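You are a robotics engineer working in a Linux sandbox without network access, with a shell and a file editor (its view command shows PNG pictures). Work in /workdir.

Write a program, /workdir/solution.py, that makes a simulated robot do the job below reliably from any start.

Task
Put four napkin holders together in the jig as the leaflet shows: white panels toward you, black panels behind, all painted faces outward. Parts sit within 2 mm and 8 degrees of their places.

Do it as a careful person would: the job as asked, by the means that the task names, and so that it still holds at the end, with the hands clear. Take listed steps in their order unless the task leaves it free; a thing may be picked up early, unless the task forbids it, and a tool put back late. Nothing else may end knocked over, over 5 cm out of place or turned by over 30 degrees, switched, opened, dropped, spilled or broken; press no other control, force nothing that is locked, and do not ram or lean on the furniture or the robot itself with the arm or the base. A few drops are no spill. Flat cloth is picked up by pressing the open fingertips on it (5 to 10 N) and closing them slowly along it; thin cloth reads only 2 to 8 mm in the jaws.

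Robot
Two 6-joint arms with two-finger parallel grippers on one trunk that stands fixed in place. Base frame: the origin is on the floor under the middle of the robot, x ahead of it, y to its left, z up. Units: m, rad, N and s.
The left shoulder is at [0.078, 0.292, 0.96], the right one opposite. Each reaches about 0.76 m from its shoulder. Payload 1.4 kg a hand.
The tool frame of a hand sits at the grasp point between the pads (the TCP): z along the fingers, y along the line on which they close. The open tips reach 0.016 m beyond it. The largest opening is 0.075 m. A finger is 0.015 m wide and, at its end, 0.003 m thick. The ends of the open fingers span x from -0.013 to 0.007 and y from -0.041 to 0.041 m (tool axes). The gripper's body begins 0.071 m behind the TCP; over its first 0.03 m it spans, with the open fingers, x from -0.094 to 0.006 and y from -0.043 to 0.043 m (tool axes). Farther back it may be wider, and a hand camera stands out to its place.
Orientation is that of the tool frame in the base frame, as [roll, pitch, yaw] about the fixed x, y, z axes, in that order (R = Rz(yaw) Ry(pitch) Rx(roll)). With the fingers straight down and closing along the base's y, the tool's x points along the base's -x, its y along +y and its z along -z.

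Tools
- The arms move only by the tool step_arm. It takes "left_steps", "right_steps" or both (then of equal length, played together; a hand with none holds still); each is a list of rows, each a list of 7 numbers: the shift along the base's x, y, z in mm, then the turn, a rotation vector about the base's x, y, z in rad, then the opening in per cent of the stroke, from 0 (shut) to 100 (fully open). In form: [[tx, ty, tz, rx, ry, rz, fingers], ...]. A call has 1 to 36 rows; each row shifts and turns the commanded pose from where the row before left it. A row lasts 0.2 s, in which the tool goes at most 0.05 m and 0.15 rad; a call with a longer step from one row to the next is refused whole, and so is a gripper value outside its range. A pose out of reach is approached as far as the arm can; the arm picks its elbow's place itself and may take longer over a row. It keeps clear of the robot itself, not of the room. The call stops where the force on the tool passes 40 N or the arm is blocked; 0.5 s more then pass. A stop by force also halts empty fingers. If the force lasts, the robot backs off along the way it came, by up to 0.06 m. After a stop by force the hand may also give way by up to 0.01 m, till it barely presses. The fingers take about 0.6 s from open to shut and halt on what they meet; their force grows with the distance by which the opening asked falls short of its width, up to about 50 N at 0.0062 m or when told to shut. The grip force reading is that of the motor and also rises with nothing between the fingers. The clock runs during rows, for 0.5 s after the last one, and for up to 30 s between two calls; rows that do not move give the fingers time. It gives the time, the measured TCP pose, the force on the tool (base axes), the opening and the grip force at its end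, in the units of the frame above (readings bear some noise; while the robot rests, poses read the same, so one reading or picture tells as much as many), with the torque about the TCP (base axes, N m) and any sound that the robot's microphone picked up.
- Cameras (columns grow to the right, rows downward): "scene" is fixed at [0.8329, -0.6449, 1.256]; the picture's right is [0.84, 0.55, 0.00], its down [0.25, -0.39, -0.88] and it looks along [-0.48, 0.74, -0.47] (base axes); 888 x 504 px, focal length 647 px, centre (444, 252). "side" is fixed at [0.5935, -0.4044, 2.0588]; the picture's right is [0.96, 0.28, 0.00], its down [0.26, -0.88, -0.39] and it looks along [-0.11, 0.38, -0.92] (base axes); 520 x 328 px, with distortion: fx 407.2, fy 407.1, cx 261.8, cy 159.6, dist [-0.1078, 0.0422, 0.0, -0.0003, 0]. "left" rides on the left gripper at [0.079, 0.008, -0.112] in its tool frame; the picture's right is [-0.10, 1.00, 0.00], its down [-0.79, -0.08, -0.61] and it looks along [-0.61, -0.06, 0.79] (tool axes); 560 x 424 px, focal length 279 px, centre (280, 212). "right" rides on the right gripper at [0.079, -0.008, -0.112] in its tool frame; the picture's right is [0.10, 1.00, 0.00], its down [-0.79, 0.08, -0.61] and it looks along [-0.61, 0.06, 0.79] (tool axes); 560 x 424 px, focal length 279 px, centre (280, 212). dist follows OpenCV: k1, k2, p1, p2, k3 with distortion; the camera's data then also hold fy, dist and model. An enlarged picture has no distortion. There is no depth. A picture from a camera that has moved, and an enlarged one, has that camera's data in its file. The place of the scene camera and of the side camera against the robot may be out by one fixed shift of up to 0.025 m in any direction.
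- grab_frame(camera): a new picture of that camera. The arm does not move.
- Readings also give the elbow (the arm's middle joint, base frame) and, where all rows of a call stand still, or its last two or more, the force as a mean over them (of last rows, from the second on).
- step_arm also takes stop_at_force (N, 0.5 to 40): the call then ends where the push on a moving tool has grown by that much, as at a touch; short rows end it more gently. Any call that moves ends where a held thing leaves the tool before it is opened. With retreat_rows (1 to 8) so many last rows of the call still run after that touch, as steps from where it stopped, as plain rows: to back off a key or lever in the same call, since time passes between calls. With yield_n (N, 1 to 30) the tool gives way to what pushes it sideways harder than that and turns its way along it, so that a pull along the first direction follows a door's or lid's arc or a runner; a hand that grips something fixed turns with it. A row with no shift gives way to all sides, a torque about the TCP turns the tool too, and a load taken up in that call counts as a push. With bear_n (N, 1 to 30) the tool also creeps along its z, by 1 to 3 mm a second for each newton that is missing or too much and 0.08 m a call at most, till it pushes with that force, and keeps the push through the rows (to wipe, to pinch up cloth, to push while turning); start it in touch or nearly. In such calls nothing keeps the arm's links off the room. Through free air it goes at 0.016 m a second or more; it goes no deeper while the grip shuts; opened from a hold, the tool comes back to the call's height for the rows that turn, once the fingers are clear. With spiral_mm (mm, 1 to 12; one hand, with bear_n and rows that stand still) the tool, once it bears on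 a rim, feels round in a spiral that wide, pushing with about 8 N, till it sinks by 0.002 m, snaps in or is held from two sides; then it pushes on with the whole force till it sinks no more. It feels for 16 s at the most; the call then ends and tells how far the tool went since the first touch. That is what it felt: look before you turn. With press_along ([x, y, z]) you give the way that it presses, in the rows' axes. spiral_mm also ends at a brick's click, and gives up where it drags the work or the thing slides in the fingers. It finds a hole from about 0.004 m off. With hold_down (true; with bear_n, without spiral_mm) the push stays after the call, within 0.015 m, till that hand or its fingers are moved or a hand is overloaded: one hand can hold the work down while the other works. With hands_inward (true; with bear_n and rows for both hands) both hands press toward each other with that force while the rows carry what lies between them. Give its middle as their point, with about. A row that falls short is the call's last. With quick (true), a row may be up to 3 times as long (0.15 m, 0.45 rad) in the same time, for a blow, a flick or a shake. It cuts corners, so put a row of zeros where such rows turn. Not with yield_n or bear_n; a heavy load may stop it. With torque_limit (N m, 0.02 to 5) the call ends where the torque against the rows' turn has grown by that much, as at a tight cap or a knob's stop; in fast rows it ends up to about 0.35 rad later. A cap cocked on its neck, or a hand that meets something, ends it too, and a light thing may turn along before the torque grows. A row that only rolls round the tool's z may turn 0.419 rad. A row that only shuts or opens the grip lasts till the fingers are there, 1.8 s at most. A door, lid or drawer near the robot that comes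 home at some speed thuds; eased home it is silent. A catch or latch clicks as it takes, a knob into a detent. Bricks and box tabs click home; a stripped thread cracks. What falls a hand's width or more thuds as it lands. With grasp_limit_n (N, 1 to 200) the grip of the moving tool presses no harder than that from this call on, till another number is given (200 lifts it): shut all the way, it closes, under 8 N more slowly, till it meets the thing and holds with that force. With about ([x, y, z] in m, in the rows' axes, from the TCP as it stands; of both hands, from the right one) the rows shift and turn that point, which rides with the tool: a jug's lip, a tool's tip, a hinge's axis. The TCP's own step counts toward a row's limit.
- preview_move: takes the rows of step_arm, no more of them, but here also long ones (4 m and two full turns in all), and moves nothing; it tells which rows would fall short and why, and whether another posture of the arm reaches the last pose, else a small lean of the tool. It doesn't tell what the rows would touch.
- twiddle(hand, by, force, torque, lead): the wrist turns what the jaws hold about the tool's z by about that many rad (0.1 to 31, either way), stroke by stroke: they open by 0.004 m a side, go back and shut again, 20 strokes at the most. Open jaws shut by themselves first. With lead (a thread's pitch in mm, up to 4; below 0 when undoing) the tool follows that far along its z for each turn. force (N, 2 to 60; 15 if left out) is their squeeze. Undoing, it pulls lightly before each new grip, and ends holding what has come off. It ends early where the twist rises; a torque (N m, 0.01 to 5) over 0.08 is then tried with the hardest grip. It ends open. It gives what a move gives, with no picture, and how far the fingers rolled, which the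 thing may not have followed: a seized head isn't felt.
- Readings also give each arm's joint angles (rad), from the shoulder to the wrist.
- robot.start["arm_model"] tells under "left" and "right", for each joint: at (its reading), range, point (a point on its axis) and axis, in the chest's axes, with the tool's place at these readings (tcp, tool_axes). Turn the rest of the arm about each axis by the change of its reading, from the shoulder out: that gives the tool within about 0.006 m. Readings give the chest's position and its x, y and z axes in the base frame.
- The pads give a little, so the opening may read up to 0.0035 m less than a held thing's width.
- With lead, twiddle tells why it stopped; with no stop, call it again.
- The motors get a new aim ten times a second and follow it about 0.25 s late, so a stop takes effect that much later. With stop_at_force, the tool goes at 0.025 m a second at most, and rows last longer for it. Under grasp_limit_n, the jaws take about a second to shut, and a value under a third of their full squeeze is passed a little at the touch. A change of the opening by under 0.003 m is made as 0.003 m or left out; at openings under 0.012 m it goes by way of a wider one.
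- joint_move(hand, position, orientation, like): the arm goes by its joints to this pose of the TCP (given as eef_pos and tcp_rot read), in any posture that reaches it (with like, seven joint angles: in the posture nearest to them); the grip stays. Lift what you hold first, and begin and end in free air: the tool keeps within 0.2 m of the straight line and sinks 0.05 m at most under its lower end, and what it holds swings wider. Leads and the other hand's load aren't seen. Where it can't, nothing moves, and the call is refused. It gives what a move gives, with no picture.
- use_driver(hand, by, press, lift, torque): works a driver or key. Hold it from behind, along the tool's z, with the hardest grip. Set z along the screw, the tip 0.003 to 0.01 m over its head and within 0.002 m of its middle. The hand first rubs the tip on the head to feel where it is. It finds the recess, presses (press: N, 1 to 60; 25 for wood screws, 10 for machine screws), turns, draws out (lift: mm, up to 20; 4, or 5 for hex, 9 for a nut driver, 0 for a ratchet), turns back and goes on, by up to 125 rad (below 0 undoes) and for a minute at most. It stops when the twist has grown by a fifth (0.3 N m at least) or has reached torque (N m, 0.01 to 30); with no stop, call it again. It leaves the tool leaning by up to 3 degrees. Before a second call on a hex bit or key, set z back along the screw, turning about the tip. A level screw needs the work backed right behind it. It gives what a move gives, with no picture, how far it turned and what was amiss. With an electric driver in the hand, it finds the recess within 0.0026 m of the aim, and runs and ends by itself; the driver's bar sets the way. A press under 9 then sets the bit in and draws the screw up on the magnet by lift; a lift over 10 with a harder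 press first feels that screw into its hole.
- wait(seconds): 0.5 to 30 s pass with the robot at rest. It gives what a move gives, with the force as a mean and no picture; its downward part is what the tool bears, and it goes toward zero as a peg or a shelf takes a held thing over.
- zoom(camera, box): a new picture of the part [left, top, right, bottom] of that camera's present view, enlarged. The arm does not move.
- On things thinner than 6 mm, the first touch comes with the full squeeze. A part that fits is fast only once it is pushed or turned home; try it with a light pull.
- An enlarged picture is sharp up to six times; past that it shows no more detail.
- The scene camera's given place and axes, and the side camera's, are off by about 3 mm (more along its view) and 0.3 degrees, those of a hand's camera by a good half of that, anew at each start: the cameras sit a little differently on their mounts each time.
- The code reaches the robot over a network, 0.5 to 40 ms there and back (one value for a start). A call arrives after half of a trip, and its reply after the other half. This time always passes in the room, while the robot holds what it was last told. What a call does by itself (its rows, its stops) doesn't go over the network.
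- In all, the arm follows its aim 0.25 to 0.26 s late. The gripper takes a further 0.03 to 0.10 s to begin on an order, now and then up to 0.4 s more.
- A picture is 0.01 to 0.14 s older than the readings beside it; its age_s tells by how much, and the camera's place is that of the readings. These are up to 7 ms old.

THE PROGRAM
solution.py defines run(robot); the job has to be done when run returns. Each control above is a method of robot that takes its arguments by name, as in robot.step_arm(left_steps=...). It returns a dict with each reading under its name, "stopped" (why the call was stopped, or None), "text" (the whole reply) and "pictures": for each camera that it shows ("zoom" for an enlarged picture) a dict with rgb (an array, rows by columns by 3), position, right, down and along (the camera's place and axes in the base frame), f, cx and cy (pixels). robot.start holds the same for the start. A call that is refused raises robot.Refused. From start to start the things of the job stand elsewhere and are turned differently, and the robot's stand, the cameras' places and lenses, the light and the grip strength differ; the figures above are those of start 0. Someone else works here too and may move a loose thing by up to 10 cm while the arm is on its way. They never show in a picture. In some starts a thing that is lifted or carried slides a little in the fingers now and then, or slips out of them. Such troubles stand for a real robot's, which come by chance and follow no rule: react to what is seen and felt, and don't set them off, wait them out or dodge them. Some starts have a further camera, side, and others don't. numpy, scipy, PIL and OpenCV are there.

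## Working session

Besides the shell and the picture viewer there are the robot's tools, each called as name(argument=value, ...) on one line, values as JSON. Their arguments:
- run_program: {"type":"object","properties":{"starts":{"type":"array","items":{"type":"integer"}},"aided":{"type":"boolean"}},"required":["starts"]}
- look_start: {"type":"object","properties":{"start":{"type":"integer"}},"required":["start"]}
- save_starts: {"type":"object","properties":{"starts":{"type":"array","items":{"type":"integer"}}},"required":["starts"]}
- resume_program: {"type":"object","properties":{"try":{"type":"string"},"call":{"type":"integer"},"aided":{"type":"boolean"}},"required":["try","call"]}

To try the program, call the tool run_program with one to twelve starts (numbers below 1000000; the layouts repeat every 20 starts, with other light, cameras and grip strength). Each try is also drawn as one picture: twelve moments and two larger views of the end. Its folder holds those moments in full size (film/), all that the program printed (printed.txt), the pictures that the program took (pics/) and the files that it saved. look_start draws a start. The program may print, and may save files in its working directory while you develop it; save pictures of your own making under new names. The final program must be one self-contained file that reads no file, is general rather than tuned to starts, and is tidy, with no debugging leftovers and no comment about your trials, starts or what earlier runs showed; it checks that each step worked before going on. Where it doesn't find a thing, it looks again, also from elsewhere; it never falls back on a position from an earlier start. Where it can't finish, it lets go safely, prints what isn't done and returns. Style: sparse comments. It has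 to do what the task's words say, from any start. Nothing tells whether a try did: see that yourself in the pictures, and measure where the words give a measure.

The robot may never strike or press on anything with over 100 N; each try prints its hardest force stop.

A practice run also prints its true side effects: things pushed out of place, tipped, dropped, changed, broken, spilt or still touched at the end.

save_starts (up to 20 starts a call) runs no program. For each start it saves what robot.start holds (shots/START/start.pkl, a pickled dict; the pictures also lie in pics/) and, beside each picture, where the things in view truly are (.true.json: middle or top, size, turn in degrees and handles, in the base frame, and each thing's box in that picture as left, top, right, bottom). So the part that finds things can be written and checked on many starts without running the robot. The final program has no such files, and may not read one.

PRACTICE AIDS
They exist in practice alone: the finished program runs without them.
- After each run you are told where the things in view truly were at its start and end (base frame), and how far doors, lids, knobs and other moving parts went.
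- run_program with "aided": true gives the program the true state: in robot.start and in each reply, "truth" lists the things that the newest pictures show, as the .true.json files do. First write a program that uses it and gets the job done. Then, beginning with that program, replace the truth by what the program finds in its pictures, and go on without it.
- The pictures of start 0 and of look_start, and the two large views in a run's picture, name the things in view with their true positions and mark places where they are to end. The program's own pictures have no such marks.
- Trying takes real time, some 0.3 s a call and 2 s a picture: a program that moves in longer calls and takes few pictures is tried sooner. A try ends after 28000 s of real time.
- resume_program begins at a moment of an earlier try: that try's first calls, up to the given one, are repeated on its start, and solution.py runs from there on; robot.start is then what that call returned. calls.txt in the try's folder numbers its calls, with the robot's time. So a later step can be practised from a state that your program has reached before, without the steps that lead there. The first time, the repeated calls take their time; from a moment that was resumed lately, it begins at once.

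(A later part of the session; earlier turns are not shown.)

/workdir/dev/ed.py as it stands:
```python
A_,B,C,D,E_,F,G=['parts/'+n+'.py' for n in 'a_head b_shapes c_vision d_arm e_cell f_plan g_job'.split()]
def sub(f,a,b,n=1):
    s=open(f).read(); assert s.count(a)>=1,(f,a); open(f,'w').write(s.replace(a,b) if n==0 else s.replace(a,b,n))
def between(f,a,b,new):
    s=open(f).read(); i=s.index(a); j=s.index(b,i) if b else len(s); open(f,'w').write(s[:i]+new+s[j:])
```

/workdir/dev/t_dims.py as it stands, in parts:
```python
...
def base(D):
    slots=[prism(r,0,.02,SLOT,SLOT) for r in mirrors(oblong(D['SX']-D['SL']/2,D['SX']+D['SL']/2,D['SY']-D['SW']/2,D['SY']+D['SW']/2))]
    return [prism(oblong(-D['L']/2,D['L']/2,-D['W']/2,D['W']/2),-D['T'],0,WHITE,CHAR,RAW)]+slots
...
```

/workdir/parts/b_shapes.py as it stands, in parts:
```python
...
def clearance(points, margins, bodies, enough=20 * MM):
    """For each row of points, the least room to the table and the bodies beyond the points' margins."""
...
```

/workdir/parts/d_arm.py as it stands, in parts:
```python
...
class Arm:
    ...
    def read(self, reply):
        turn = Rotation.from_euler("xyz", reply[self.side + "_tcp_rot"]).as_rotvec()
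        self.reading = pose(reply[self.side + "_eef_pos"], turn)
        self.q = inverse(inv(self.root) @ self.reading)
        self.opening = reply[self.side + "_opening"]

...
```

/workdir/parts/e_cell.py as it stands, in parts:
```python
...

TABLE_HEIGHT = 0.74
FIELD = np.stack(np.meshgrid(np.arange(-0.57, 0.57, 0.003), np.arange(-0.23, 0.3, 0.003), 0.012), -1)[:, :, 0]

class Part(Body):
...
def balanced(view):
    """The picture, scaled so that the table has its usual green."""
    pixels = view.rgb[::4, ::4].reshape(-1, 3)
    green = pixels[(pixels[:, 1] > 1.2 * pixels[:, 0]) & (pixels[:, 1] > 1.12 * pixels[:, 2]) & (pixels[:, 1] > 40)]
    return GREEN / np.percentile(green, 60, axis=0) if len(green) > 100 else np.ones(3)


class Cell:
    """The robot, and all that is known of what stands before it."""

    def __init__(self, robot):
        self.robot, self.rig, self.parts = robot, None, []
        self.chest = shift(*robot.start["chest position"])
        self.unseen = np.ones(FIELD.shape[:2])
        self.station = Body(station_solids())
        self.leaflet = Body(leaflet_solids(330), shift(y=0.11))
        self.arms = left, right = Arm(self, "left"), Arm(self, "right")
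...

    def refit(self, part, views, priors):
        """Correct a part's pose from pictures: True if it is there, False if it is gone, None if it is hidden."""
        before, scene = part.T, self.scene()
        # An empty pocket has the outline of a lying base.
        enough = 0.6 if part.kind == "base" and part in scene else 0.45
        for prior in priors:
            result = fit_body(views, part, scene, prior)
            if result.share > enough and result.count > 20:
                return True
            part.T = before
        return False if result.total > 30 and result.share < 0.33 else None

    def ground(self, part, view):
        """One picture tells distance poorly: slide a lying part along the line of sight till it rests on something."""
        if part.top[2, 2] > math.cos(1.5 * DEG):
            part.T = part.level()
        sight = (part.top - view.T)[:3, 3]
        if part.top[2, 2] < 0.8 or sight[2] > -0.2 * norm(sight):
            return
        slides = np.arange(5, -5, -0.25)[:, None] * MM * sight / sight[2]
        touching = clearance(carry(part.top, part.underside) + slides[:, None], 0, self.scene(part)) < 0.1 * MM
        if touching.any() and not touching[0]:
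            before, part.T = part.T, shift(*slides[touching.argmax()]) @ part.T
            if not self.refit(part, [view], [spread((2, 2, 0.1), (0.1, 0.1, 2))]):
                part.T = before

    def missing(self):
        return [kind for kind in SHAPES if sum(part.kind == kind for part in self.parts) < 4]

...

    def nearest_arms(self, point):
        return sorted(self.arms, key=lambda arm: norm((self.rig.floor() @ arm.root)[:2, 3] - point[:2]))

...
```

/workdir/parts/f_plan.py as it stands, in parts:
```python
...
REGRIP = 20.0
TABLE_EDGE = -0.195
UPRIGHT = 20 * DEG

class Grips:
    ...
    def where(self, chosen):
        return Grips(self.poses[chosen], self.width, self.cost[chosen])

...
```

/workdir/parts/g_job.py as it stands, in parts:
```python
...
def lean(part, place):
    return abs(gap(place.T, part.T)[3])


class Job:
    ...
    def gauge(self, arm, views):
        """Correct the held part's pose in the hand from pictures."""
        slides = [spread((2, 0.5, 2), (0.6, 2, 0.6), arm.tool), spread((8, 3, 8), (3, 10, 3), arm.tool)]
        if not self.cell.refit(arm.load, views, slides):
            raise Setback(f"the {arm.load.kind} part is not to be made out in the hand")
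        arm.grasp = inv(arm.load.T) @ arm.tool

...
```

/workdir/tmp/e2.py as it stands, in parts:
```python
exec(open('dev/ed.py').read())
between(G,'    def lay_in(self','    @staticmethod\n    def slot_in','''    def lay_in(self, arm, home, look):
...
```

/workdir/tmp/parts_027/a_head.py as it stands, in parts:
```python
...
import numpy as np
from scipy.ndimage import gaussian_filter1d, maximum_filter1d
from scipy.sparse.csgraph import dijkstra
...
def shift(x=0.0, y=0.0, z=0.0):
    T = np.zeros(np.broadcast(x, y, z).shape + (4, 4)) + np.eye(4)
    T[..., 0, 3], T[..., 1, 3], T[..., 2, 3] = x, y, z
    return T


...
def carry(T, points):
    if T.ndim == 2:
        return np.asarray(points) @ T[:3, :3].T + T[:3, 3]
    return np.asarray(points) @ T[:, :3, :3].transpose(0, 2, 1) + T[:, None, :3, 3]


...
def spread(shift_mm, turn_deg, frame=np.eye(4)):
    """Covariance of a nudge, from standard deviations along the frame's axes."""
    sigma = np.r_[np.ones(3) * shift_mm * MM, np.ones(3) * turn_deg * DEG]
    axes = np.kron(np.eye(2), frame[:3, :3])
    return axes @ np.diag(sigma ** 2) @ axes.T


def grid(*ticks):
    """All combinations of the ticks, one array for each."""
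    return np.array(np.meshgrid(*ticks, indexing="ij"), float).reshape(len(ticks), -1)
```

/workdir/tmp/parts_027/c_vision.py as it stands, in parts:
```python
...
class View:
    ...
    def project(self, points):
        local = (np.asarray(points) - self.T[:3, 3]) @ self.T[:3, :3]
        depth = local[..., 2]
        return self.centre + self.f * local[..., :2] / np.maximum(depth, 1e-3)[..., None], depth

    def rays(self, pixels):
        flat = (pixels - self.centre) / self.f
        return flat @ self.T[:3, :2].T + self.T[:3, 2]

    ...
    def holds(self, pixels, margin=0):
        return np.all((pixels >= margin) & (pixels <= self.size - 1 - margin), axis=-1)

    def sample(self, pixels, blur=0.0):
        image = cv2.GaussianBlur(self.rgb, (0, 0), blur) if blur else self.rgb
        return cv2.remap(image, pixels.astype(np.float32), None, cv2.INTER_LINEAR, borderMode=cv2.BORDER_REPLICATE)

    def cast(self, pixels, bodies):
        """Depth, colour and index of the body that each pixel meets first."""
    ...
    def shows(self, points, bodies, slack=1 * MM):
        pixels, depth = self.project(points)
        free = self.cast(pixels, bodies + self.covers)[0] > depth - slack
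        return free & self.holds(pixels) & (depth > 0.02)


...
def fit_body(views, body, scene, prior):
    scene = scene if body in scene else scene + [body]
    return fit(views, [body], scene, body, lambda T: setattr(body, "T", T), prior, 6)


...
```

resume_program(try="031_start111", call=357)

```text
start 111: the program ran to its end; ended at 681 s after 26 calls; force stops 0; side effects: nh back3 is still touched; picture: runs/032_start111/film.png
truly, at the start (base frame, m): white panel middle [0.257, 0.158, 0.783], turned -45.0 degrees; white panel middle [0.291, 0.192, 0.783], turned -45.0 degrees; white panel middle [0.324, 0.226, 0.783], turned -45.0 degrees; white panel middle [0.358, 0.26, 0.783], turned -45.0 degrees; white base middle [0.506, 0.185, 0.743], turned 138.0 degrees; white base middle [0.316, 0.363, 0.752], turned -131.0 degrees; black panel middle [0.582, -0.168, 0.783], turned -45.0 degrees; black panel middle [0.616, -0.134, 0.783], turned -45.0 degrees; black panel middle [0.65, -0.1, 0.783], turned -45.0 degrees; black panel middle [0.683, -0.066, 0.783], turned -45.0 degrees; white base middle [0.78, -0.207, 0.754], turned -141.0 degrees; white base middle [0.497, -0.1, 0.759], turned -140.0 degrees; leaflet middle [0.64, 0.308, 0.873], turned -49.0 degrees
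truly, at the end (base frame, m): white panel middle [0.257, 0.158, 0.783], turned -45.0 degrees; white panel middle [0.291, 0.192, 0.783], turned -45.0 degrees; white panel middle [0.324, 0.226, 0.783], turned -45.0 degrees; white panel middle [0.358, 0.26, 0.783], turned -45.0 degrees; white base middle [0.484, -0.032, 0.755], turned 135.0 degrees; white base middle [0.457, 0.123, 0.755], turned 135.0 degrees; black panel middle [0.581, -0.169, 0.783], turned -45.0 degrees; black panel middle [0.615, -0.134, 0.783], turned -45.0 degrees; black panel middle [0.65, -0.1, 0.783], turned -45.0 degrees; black panel middle [0.685, -0.065, 0.852], turned -45.0 degrees; white base middle [0.549, 0.033, 0.755], turned 135.0 degrees; white base middle [0.393, 0.06, 0.755], turned -45.0 degrees; leaflet middle [0.64, 0.308, 0.873], turned -49.0 degrees
0 [183.6  75.3  62.3] [-1.0, 0.8, 1.2] [-0.02, -0.03, -0.03] 0.0021 53.0 None
1 [183.1  75.3  63.6] [-5.6, 1.8, 0.1] [0.0, 0.02, 0.02] 0.0021 53.2 None
2 [183.4  75.5  66.9] [0.3, -0.5, -1.9] [0.02, -0.02, -0.03] 0.0021 52.4 None
3 [184.2  74.5  72.9] [6.7, -2.5, -1.9] [0.0, 0.0, -0.02] 0.0021 53.1 None
4 [184.1  74.8  74.6] [0.3, 1.0, -1.2] [0.01, 0.01, 0.05] 0.0021 52.8 None
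5 [184.   74.9  79.8] [3.9, -1.6, -0.8] [-0.02, -0.03, -0.01] 0.0021 52.8 None
6 [184.   75.2  82.8] [1.6, -0.7, -1.7] [0.02, 0.02, 0.0] 0.0021 53.2 None
7 [184.3  75.5  92.9] [7.1, -2.7, -1.5] [-0.02, 0.01, -0.02] 0.0021 52.7 None
8 [183.4  75.6  98.5] [-0.6, 0.0, -1.4] [0.03, -0.01, 0.0] 0.0021 52.7 None
9 [184.5  75.9 107. ] [4.1, -2.1, -2.1] [-0.02, -0.05, -0.02] 0.0021 52.8 None
10 [183.8  75.9 115.5] [-4.9, 0.5, -0.3] [-0.03, -0.04, 0.05] 0.0021 52.5 None
11 [183.6  75.8 123.7] [0.0, 0.1, -1.6] [-0.06, 0.01, 0.0] 0.0021 53.2 None
[ WARN:0@349.952] global loadsave.cpp:1063 imwrite_ Unsupported depth image for selected encoder is fallbacked to CV_8U.
```

```bash
cd /workdir && ls runs/032_start111 && cp runs/032_start111/m.png v/m.png && sed -n '355,362p' runs/031_start111/calls.txt
```

```text
calls.txt
film
film.png
log.txt
m.png
pics
printed.txt
solution.py
355 669.3 s step_arm
356 669.3 s grab_frame
357 670.7 s step_arm
358 672.3 s step_arm
359 674.3 s step_arm
360 682.0 s step_arm
361 684.9 s step_arm
362 692.7 s step_arm
```

View /workdir/v/m.png

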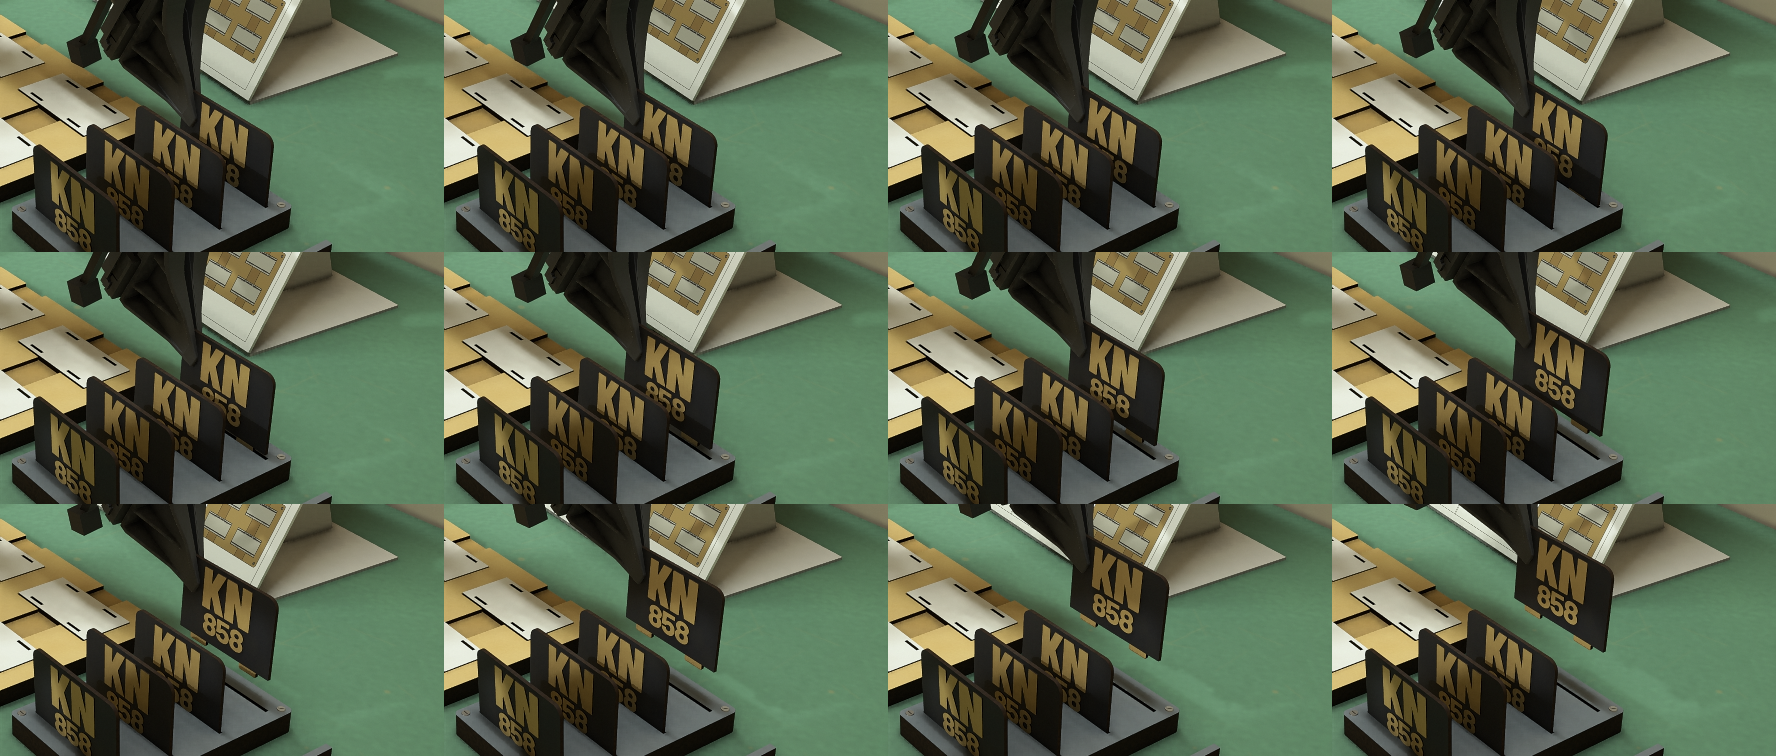

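```bash
cd /workdir && cp -r parts tmp/parts_031 && cat > /tmp/e.py <<'EOF'
exec(open('dev/ed.py').read())
# ---- refit: best of several starts
between(E_,"    def refit(","    def ground(",'''    def refit(self, part, views, priors, others=()):
        """Correct a part's pose from pictures: True if it is there, False if it is gone, None if it is hidden.

        Wider priors and other poses to start from are tried only where the first fit is poor.
        """
        before, scene, best = part.T, self.scene(), None
        # An empty pocket has the outline of a lying base.
        least, count = 0.6 if part.kind == "base" and part in scene else 0.45, 20
        for k, (part.T, prior) in enumerate([(before, prior) for prior in priors] + [(T, priors[-1]) for T in others]):
            result = fit_body(views, part, scene, prior)
            if result.share > least and result.count > count:
                best, least, count = part.T, result.share + 0.1, result.count
                if result.share > (0.65 if k < len(priors) else 0.85):
                    break
        part.T = before if best is None else best
        return True if best is not None else False if result.total > 30 and result.share < 0.33 else None

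''')
sub(G,"""        if not self.cell.refit(arm.load, views, slides):
""","""        pads = arm.tool @ shift(z=0.01)
        swivels = pads @ rot("y", np.array([22, -22, 44, -44, 66, -66, 88, -88]) * DEG) @ inv(pads) @ arm.load.T
        if not self.cell.refit(arm.load, views, slides, swivels):
""")
# ---- outlines in any pose
sub(E_,"class Cell:\n",'''def streaks(image):
    """For each of twelve bearings, how plainly a straight edge runs through each pixel."""
    x, y = np.meshgrid(*[np.arange(-12, 13)] * 2)
    shade, strength = np.log(image + 15), []
    for bearing in np.arange(12) * 15 * DEG:
        c, s = math.cos(bearing), math.sin(bearing)
        kernel = (c * y - s * x) * np.exp(-((c * y - s * x) / 1.6) ** 2 - ((c * x + s * y) / 9) ** 2)
        strength.append(norm(cv2.filter2D(shade, -1, kernel / kernel[kernel > 0].sum()), axis=2))
    strength = np.array(strength)
    return np.clip(strength / 0.2 - 0.8, 0, 1) * (strength > 0.8 * strength.max(0))


class Traces:
    """The edges in a picture that the known things do not account for."""
    MOOT = 0.25

    def __init__(self, view, scene):
        pixels = np.stack(np.meshgrid(*(np.arange(n, dtype=float) for n in view.size)), -1)
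        self.view = view
        self.depth, colour, owner = view.cast(pixels, scene + view.covers)
        beyond = view.T[1, 3] + self.depth * view.rays(pixels)[..., 1] < TABLE_EDGE - 0.02
        foreign = maximum_filter((owner == 1) | (owner >= len(scene)) | beyond, 9)
        moot = maximum_filter(streaks(colour) > 0.3, (1, 7, 7)) | foreign
        fresh = np.float32(streaks(view.rgb) * ~moot)
        self.maps = {width: np.maximum(uniform_filter(maximum_filter(fresh, (1, width, width)), (1, width // 2, width // 2)),
                                       self.MOOT * moot) for width in (19, 11, 5)}

    def match(self, corners, width):
        """How well the picture bears out each of these outlines."""
        share = (np.arange(6)[:, None] + 0.5) / 6
        pixels, depth = self.view.project(corners)
        points = np.float32(np.concatenate([pixels, depth[..., None]], -1))
        sides = np.roll(points, -1, axis=1) - points
        bearing = np.rint(np.arctan2(sides[..., 1], sides[..., 0]) / (15 * DEG)).astype(int)[..., None] % 12
        points = points[:, :, None] + share * sides[:, :, None]
        column, row = np.moveaxis(np.clip(points[..., :2], 0, self.view.size - 1).astype(int), -1, 0)
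        shown = self.view.holds(points[..., :2]) & (points[..., 2] < self.depth[row, column] + 4 * MM)
        return np.where(shown, self.maps[width][bearing, row, column], self.MOOT).mean((1, 2))


def outlines(traces, half, spots):
    """Poses, best first, of a rectangle with these half sides that lies or leans near the spots and fits the traces."""
    corners = np.array([(1, 1, 0), (-1, 1, 0), (-1, -1, 0), (1, -1, 0)]) * half

    def merit(poses, width):
        points = carry(poses, corners)
        floating = np.maximum(abs(points[..., 2].min(1) - 0.012) - 0.014, 0)
        return sum(trace.match(points, width) for trace in traces) - 30 * floating

    poses = []
    for batch in np.array_split(spots, len(spots) // 20000):
        heading, spin = random.uniform(-math.pi, math.pi, (2, len(batch)))
        tries = rot("z", heading) @ rot("x", random.uniform(0, 1.25, len(batch)) ** 2)
        tries = tries @ rot("z", np.where(random.uniform(size=len(batch)) < 0.5, 0, spin))
        tries[:, :3, 3] = batch - carry(tries, corners)[..., 2].min(1, keepdims=True) * [0, 0, 1]
        poses.append(tries[np.argsort(-merit(tries, 19))[:60]])
    poses = np.vstack(poses)
    for width, count in ((19, 400), (11, 150), (5, 60)):
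        for _ in range(6):
            steps = random.normal(size=(len(poses), 24, 6)) * random.uniform(size=(len(poses), 24, 1)) * width
            steps[:, 0] = 0
            tries = np.repeat(poses, 24, axis=0)
            tries[:, :3, 3] += steps[..., :3].reshape(-1, 3) * 0.4 * MM
            tries[:, :3, :3] = Rotation.from_rotvec(steps[..., 3:].reshape(-1, 3) * 0.6 * DEG).as_matrix() @ tries[:, :3, :3]
            merits = merit(tries, width).reshape(-1, 24)
            poses = tries[np.arange(len(poses)) * 24 + merits.argmax(1)]
        poses = poses[np.argsort(-merits.max(1))[:count]]
    while len(poses):
        yield poses[0]
        same = (norm((poses - poses[0])[:, :3, 3], axis=1) < 0.01) & (abs(poses[:, :3, 2] @ poses[0, :3, 2]) > 0.97)
        poses = poses[~same]


def looks_right(part, views, scene):
    """Whether the pictures show paint and raw board on those faces of a part that should have them."""
    votes = [np.zeros(0, bool)]
    for view, (face, raw) in itertools.product(views, zip(FACES[part.kind], (False, True))):
        points = carry(part.T @ face, grid(np.linspace(-0.85, 0.85, 12), np.linspace(-0.8, 0.8, 8), 0).T * part.half)
        points = points[view.shows(points, scene + [part])]
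        sight = (view.T - part.T @ face)[:3, 3]
        if len(points) > 20 and (part.T @ face)[:3, 2] @ sight > 0.25 * norm(sight):
            r, _, b = (view.sample(view.project(points)[0][None])[0] * balanced(view)).T
            votes.append(np.full(len(points), (np.mean(r + 8 > 1.55 * (b + 8)) > 0.7) == raw))
    votes = np.concatenate(votes)
    return len(votes) > 0 and votes.mean() > 0.7


class Cell:
''')
sub(A_,"from scipy.ndimage import gaussian_filter1d, maximum_filter1d","from scipy.ndimage import gaussian_filter1d, maximum_filter, maximum_filter1d, uniform_filter")
sub(F,"TABLE_EDGE = -0.195\n","")
sub(E_,"TABLE_HEIGHT = 0.74\n","TABLE_HEIGHT, TABLE_EDGE = 0.74, -0.195\n")
sub(E_,"    def nearest_arms(",'''    def rummage(self, views, around):
        """Seek the missing parts by their outlines, however they lie or lean."""
        scene = self.scene()
        traces = [Traces(view, scene) for view in views]
        spots = around * [1, 1, 0] + random.uniform((-0.13, -0.13, 0), (0.13, 0.13, 0.022), (200000, 3))
        for kind in self.missing():
            part, best, most = Part(kind, np.eye(4)), None, 70
            middle = FACES[kind][0] @ shift(z=-part.half[2])
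            for T in itertools.islice(outlines(traces, part.half, spots), 5):
                for flip, turn in itertools.product((0, math.pi), [0] if kind == "base" else (0, math.pi)):
                    part.T = T @ rot("x", flip) @ rot("z", turn) @ inv(middle)
                    if not looks_right(part, views, scene):
                        continue
                    for prior in (spread(3, 4), spread(1, 1.5)):
                        result = fit_body(views, part, scene, prior)
                    free = clearance(carry(part.T, part.skin)[None], 0, scene)[0] > -3 * MM
                    known = clearance((part.T @ middle)[None, None, :3, 3], 0, self.parts)[0] < 2 * MM
                    if free and not known and result.share > 0.6 and result.count * result.share > most:
                        best, most = part.T, result.count * result.share
            if best is not None:
                self.parts.append(Part(kind, best))

    def nearest_arms(''')
EOF
python3 /tmp/e.py; python3 -c "exec(open('dev/lib.py').read()); print(cv2.__version__)"; grep -n "c83[0-9]\|SETBACK" runs/023_start115/log.txt | grep SETBACK | head -20 | cut -c1-90
```

```text
4.12.0
151: 147.0 c76 SETBACK the base part does not go in
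608: 702.5 c404 SETBACK the black part is not to be made out in the hand
623: 741.0 c416 SETBACK the black part is not to be made out in the hand
641: 772.4 c428 SETBACK the black part is not to be made out in the hand
655: 804.0 c439 SETBACK the black part is not to be made out in the hand
672: 851.2 c453 SETBACK the black part is not to be made out in the hand
752:1086.1 c527 SETBACK a black part is not to be found
818:1265.6 c576 SETBACK a black part is not to be found
912:1412.0 c622 SETBACK a black part is not to be found
992:1567.5 c673 SETBACK a black part is not to be found
1058:1726.1 c724 SETBACK a black part is not to be found
1108:1885.4 c773 SETBACK a black part is not to be found
1170:2064.5 c825 SETBACK a black part is not to be found
1222:2231.3 c873 SETBACK a black part is not to be found
1296:2407.0 c924 SETBACK a black part is not to be found
1353:2579.3 c976 SETBACK a black part is not to be found
1412:2739.9 c1023 SETBACK a black part is not to be found
1464:2879.6 c1070 SETBACK a black part is not to be found
```

```bash
cd /workdir && ls && wc -l parts/* && cat dev/build.sh && cat parts/a_head.py parts/b_shapes.py
```

```text
dev
parts
pics
runs
shots
solution.py
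start0
tmp
v
   85 parts/a_head.py
  168 parts/b_shapes.py
  237 parts/c_vision.py
  360 parts/d_arm.py
  431 parts/e_cell.py
  283 parts/f_plan.py
  422 parts/g_job.py
 1986 total
#!/bin/bash
# dev/build.sh [main [checkpoint.pkl]] -> dev build with logging; no argument: final build
cd /workdir
if [ -z "$1" ]; then cat parts/*.py | grep -v '^ *log(' > solution.py; else
cat parts/*.py dev/debug.py dev/$1.py > solution.py
python3 -c "
import sys,zlib,base64
print('STATE=%r'%(base64.b64encode(zlib.compress(open(sys.argv[1],'rb').read())).decode() if len(sys.argv)>1 else ''))" $2 >> solution.py; fi
python3 -c "import ast;ast.parse(open('solution.py').read())"
"""Assemble four napkin holders in their jig.

Everything is planned in the station frame: origin on the table under the jig's middle,
x along the panels, y away from the robot, z up.
"""
import contextlib
import functools
import itertools
import math

import cv2
import numpy as np
from scipy.ndimage import gaussian_filter1d, maximum_filter, maximum_filter1d, uniform_filter
from scipy.sparse.csgraph import dijkstra
from scipy.spatial import ConvexHull
from scipy.spatial.transform import Rotation

MM = 0.001
DEG = math.pi / 180
inv = np.linalg.inv
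norm = np.linalg.norm
random = np.random.default_rng(0)


class Setback(Exception):
    """A step did not work out."""


# ---------------------------------------------------------------- poses

def pose(position=(0, 0, 0), turn=(0, 0, 0)):
    T = np.eye(4)
    T[:3, :3] = Rotation.from_rotvec(turn).as_matrix()
    T[:3, 3] = position
    return T


def shift(x=0.0, y=0.0, z=0.0):
    T = np.zeros(np.broadcast(x, y, z).shape + (4, 4)) + np.eye(4)
    T[..., 0, 3], T[..., 1, 3], T[..., 2, 3] = x, y, z
    return T


def rot(axis, angle):
    i, j = {"x": (1, 2), "y": (2, 0), "z": (0, 1)}[axis]
    T = np.zeros(np.shape(angle) + (4, 4)) + np.eye(4)
    T[..., i, i] = T[..., j, j] = np.cos(angle)
    T[..., j, i], T[..., i, j] = np.sin(angle), -np.sin(angle)
    return T


def carry(T, points):
    if T.ndim == 2:
        return np.asarray(points) @ T[:3, :3].T + T[:3, 3]
    return np.asarray(points) @ T[:, :3, :3].transpose(0, 2, 1) + T[:, None, :3, 3]


def nudged(T, step):
    """T shifted by step[:3] and turned about its own origin by step[3:], in the outer axes."""
    out = pose(T[:3, 3] + step[:3], step[3:])
    out[:3, :3] = out[:3, :3] @ T[:3, :3]
    return out


def gap(A, B):
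    """The step that nudges A into B."""
    return np.r_[B[:3, 3] - A[:3, 3], Rotation.from_matrix(B[:3, :3] @ A[:3, :3].T).as_rotvec()]


def amiss(A, B):
    """One length for how far two poses differ."""
    step = gap(A, B)
    return norm(step[:3]) + 0.04 * norm(step[3:])


def spread(shift_mm, turn_deg, frame=np.eye(4)):
    """Covariance of a nudge, from standard deviations along the frame's axes."""
    sigma = np.r_[np.ones(3) * shift_mm * MM, np.ones(3) * turn_deg * DEG]
    axes = np.kron(np.eye(2), frame[:3, :3])
    return axes @ np.diag(sigma ** 2) @ axes.T


def grid(*ticks):
    """All combinations of the ticks, one array for each."""
    return np.array(np.meshgrid(*ticks, indexing="ij"), float).reshape(len(ticks), -1)

# ---------------------------------------------------------------- shapes

GREEN, GREY, CHAR = (92, 142, 102), (112, 112, 117), (24, 20, 16)
WOOD, HOLLOW, RAW, RIM = (226, 186, 108), (192, 152, 86), (165, 125, 62), (40, 30, 22)
WHITE, SLOT, PAPER, METAL = (235, 230, 215), (45, 40, 32), (225, 222, 210), (50, 48, 45)
PAINT = {"white": (175, 168, 148), "black": (54, 52, 48)}


class Solid:
    """A convex solid: corners, face planes with their colours, and edges (corner, corner, face, face)."""

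    def __init__(self, corners, normals, colours, edges=()):
        self.corners, self.normals, self.offsets = corners, normals, (normals @ corners.T).max(1)
        self.colours, self.edges = np.float32(colours), np.array(edges, int)
        self.low, self.high = corners.min(0), corners.max(0)
        self.marking = (self.high - self.low).min() < 0.1 * MM


class Body:
    def __init__(self, solids, T=None, rides=False):
        self.solids, self.T, self.rides = solids, np.eye(4) if T is None else T, rides
        self.corners = np.vstack([solid.corners for solid in solids])


def prism(ring, low, high, top, side, bottom=None, frame=np.eye(4), top_ring=None):
    """A solid over an anticlockwise outline, in millimetres."""
    n = len(ring)
    lower, upper = np.c_[ring, np.full(n, low)], np.c_[top_ring or ring, np.full(n, high)]
    run = np.roll(lower, -1, axis=0) - lower
    outward = np.cross(run, upper - lower)
    outward = outward / norm(outward, axis=1)[:, None]
    normals = np.vstack([outward, [0, 0, -1], [0, 0, 1]]) @ frame[:3, :3].T
    edges = []
    for i in np.flatnonzero(norm(run, axis=1) > 2.8):
        j = (i + 1) % n
        edges.append((n + i, n + j, i, n + 1))
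        if high - low > 0.5 and not top_ring:
            edges.append((i, j, i, n))
        if high - low > 0.5 and outward[i] @ outward[i - 1] < 0.5:
            edges.append((i, n + i, i, (i - 1) % n))
    return Solid(carry(frame, np.vstack([lower, upper]) * MM), normals, [side] * n + [bottom or side, top], edges)


def oblong(x0, x1, y0, y1, radii=(0, 0, 0, 0)):
    ring = []
    for k, (x, y) in enumerate([(x1, y1), (x0, y1), (x0, y0), (x1, y0)]):
        r, diagonal = radii[k], (k + 0.5) * math.pi / 2
        cx, cy = x - r * np.sign(math.cos(diagonal)), y - r * np.sign(math.sin(diagonal))
        turns = (k + np.linspace(0, 1, 6 if r else 1)) * math.pi / 2
        ring += [(cx + r * math.cos(a), cy + r * math.sin(a)) for a in turns]
    return ring


def mirrors(ring):
    """An outline and its mirror images in both axes."""
    return [[(sx * x, sy * y) for x, y in ring][::sx * sy] for sx in (1, -1) for sy in (1, -1)]


def hull(*boxes):
    """The convex hull of boxes, each given by its x, y and z values in millimetres."""
    corners = np.vstack([grid(*box).T for box in boxes]) * MM
    shell = ConvexHull(corners)
    normals = np.unique(shell.equations[:, :3].round(6), axis=0)
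    return Solid(corners[shell.vertices], normals, [METAL] * len(normals))


def moved(solid, T):
    return Solid(carry(T, solid.corners), solid.normals @ T[:3, :3].T, solid.colours, solid.edges)


def skin(solid, spacing):
    """Points along the edges and face diagonals of a solid."""
    faces = ConvexHull(solid.corners).simplices
    pairs = {tuple(sorted(pair)) for face in faces for pair in itertools.combinations(face, 2)}
    lines = [np.linspace(*solid.corners[[a, b]], 2 + int(norm(solid.corners[a] - solid.corners[b]) / spacing))[1:-1]
             for a, b in sorted(pairs)]
    return np.vstack([solid.corners] + lines)


def station_solids():
    solids = [prism(oblong(-135, 135, -95, 95, [7] * 4), 0, 12.2, HOLLOW, CHAR)]
    rims = [oblong(-13.5, 13.5, -95, 95), oblong(-47, 47, -20.5, 20.5), *mirrors(oblong(-47, 47, 71.5, 95))[:2],
            *mirrors(oblong(81, 135, 71.5, 95, (7, 0, 0, 0))), *mirrors(oblong(81, 135, -20.5, 20.5))[::2],
            *mirrors(oblong(114.5, 135, -71.5, 71.5))[::2]]
    solids += [prism(ring, 12.2, 16, WOOD, CHAR) for ring in rims]
    solids += [prism(ring, 0, 18.9, GREY, CHAR) for ring in mirrors(oblong(167.5, 292.5, -90, 90, [5] * 4))[::2]]
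    solids += [prism(ring, 18.9, 18.92, SLOT, SLOT) for y in (24, 72)
               for ring in mirrors(oblong(179, 281, y - 1.6, y + 1.6))]
    solids += [prism(ring, 0, 3, GREY, CHAR) for ring in mirrors(oblong(330, 420, -85, 85, [3] * 4))[::2]]
    solids += [prism(ring, 3, 14.9, GREY, CHAR) for x in (332, 412) for ring in mirrors(oblong(x, x + 6, -83, 83))[::2]]
    return solids


def base_solids():
    """Origin in the middle of the painted top."""
    slots = [prism(ring, z, z + 0.02, SLOT, SLOT, frame=frame) for z, frame in ((0, np.eye(4)), (5.1, rot("x", math.pi)))
             for ring in mirrors(oblong(18.85, 37.15, 18.5, 21.5))]
    return [prism(oblong(-50, 50, -25.1, 25.1), -5.1, 0, WHITE, CHAR, RAW)] + slots


def panel_solids(colour):
    """Origin in the middle of the lower edge, painted face towards -y."""
    upright = rot("x", 90 * DEG)
    tabs = [prism(oblong(x - 9, x + 9, -5.1, 0), -1.45, 1.45, RAW, RAW, RAW, upright) for x in (-28, 28)]
    return [prism(oblong(-50, 50, 0, 68.9, (8, 8, 0, 0)), -1.45, 1.45, PAINT[colour], RIM, RAW, upright)] + tabs


def leaflet_solids(half_width=210):
    """Origin in the middle of the front foot."""
    sideways = rot("z", 90 * DEG) @ rot("x", 90 * DEG)
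    wedge = prism([(0, 0), (193, 0), (134, 265)], -half_width, half_width, GREEN, PAPER, GREEN, sideways)
    wedge.edges = wedge.edges[np.any(wedge.edges[:, 2:] == 2, axis=1)]
    return [wedge]


def fingertip_solids(opening):
    half = opening / MM / 2 + 0.2
    roots, ends = oblong(-23, 6, half + 0.2, half + 6.3), oblong(-5.3, 5.6, half, half + 3.1)
    return [prism(root, -4, 16, METAL, METAL, top_ring=end) for root, end in zip(mirrors(roots)[:2], mirrors(ends))]


@functools.cache
def finger_solids(opening):
    solids = []
    for side in (1, -1):
        tip, neck, waist, heel, plate = ((xs, side * (opening / MM / 2 + np.array([0, thick])), zs) for xs, thick, zs in [
            ((-6.5, 5.6), 3.2, 16), ((-27, 6.5), 8, -6), ((-47, 7), 24, -24), ((-60, 7), 34, -36),
            ((-93, 7), 34, (-42, -60))])
        solids += [hull(tip, neck), hull(neck, waist), hull(waist, heel, plate)]
    return solids


SHAPES = {"base": base_solids(), "white": panel_solids("white"), "black": panel_solids("black")}
SKINS = {kind: np.vstack([skin(solid, 25 * MM) for solid in solids if not solid.marking]) for kind, solids in SHAPES.items()}
# The middles of the painted and the raw face, z outward.
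FACES = {"base": [np.eye(4), shift(z=-0.0055) @ rot("x", math.pi)],
         "white": [shift(0, side * 0.00145, 0.0345) @ rot("x", -side * 90 * DEG) for side in (-1, 1)]}
FACES["black"] = FACES["white"]
PALM = [hull(((-95, 7), (-44, 44), (-60, -101))), hull(((-80, -8), (-36, 36), (-101, -166))),
        hull(((76, 106), (-22, 22), (-112, -144))), hull(((-8, 80), (-16, 16), (-118, -140)))]
LINKS = [hull(((-35, 35), (-48, 48), (-40, 298))),
         hull(((-35, 35), (-40, 40), (-35, 35)), (-85, (-30, 30), (-10, 40)), ((-32, 32), (-36, 36), (220, 284))),
         hull(((-32, 32), (-40, 40), (-106, -42)), ((-90, 34), (-34, 34), (-32, 32)))]
TRUNK = [hull(((-100, 153), (-390, 390), (-125, -41))), hull(((-35, 35), (-35, 35), (-41, 900))),
         hull(((-90, 90), (-90, 90), (-900, -125))), *(hull(((-5, 125), (y - 65, y + 65), (-41, 45))) for y in (-300, 300))]


def clearance(points, margins, bodies, enough=20 * MM):
    """For each row of points, the least room to the table and the bodies beyond the points' margins."""
    flat, need = points.reshape(-1, 3), np.broadcast_to(margins, points.shape[:2]).ravel()
    room = np.minimum(flat[:, 2] - need, enough)
    x, y, z = np.ascontiguousarray(flat.T)
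    reach = need.max() + enough
    for body in bodies:
        corners = carry(body.T, body.corners)
        low, high = corners.min(0) - reach, corners.max(0) + reach
        near = np.flatnonzero((z < high[2]) & (x > low[0]) & (x < high[0]) & (y > low[1]) & (y < high[1]) & (z > low[2]))
        local = carry(inv(body.T), flat[near])
        for solid in body.solids:
            if len(near) and not solid.marking:
                beyond = np.maximum(np.maximum(solid.low - local, local - solid.high), 0)
                outside = np.sqrt(np.einsum("nk,nk->n", beyond, beyond))
                close = np.flatnonzero(outside < reach)
                distance = (local[close] @ solid.normals.T - solid.offsets).max(1)
                distance = np.where(outside[close] > 0, np.maximum(distance, outside[close]), distance)
                room[near[close]] = np.minimum(room[near[close]], distance - need[near[close]])
    return room.reshape(points.shape[:2]).min(1)
```

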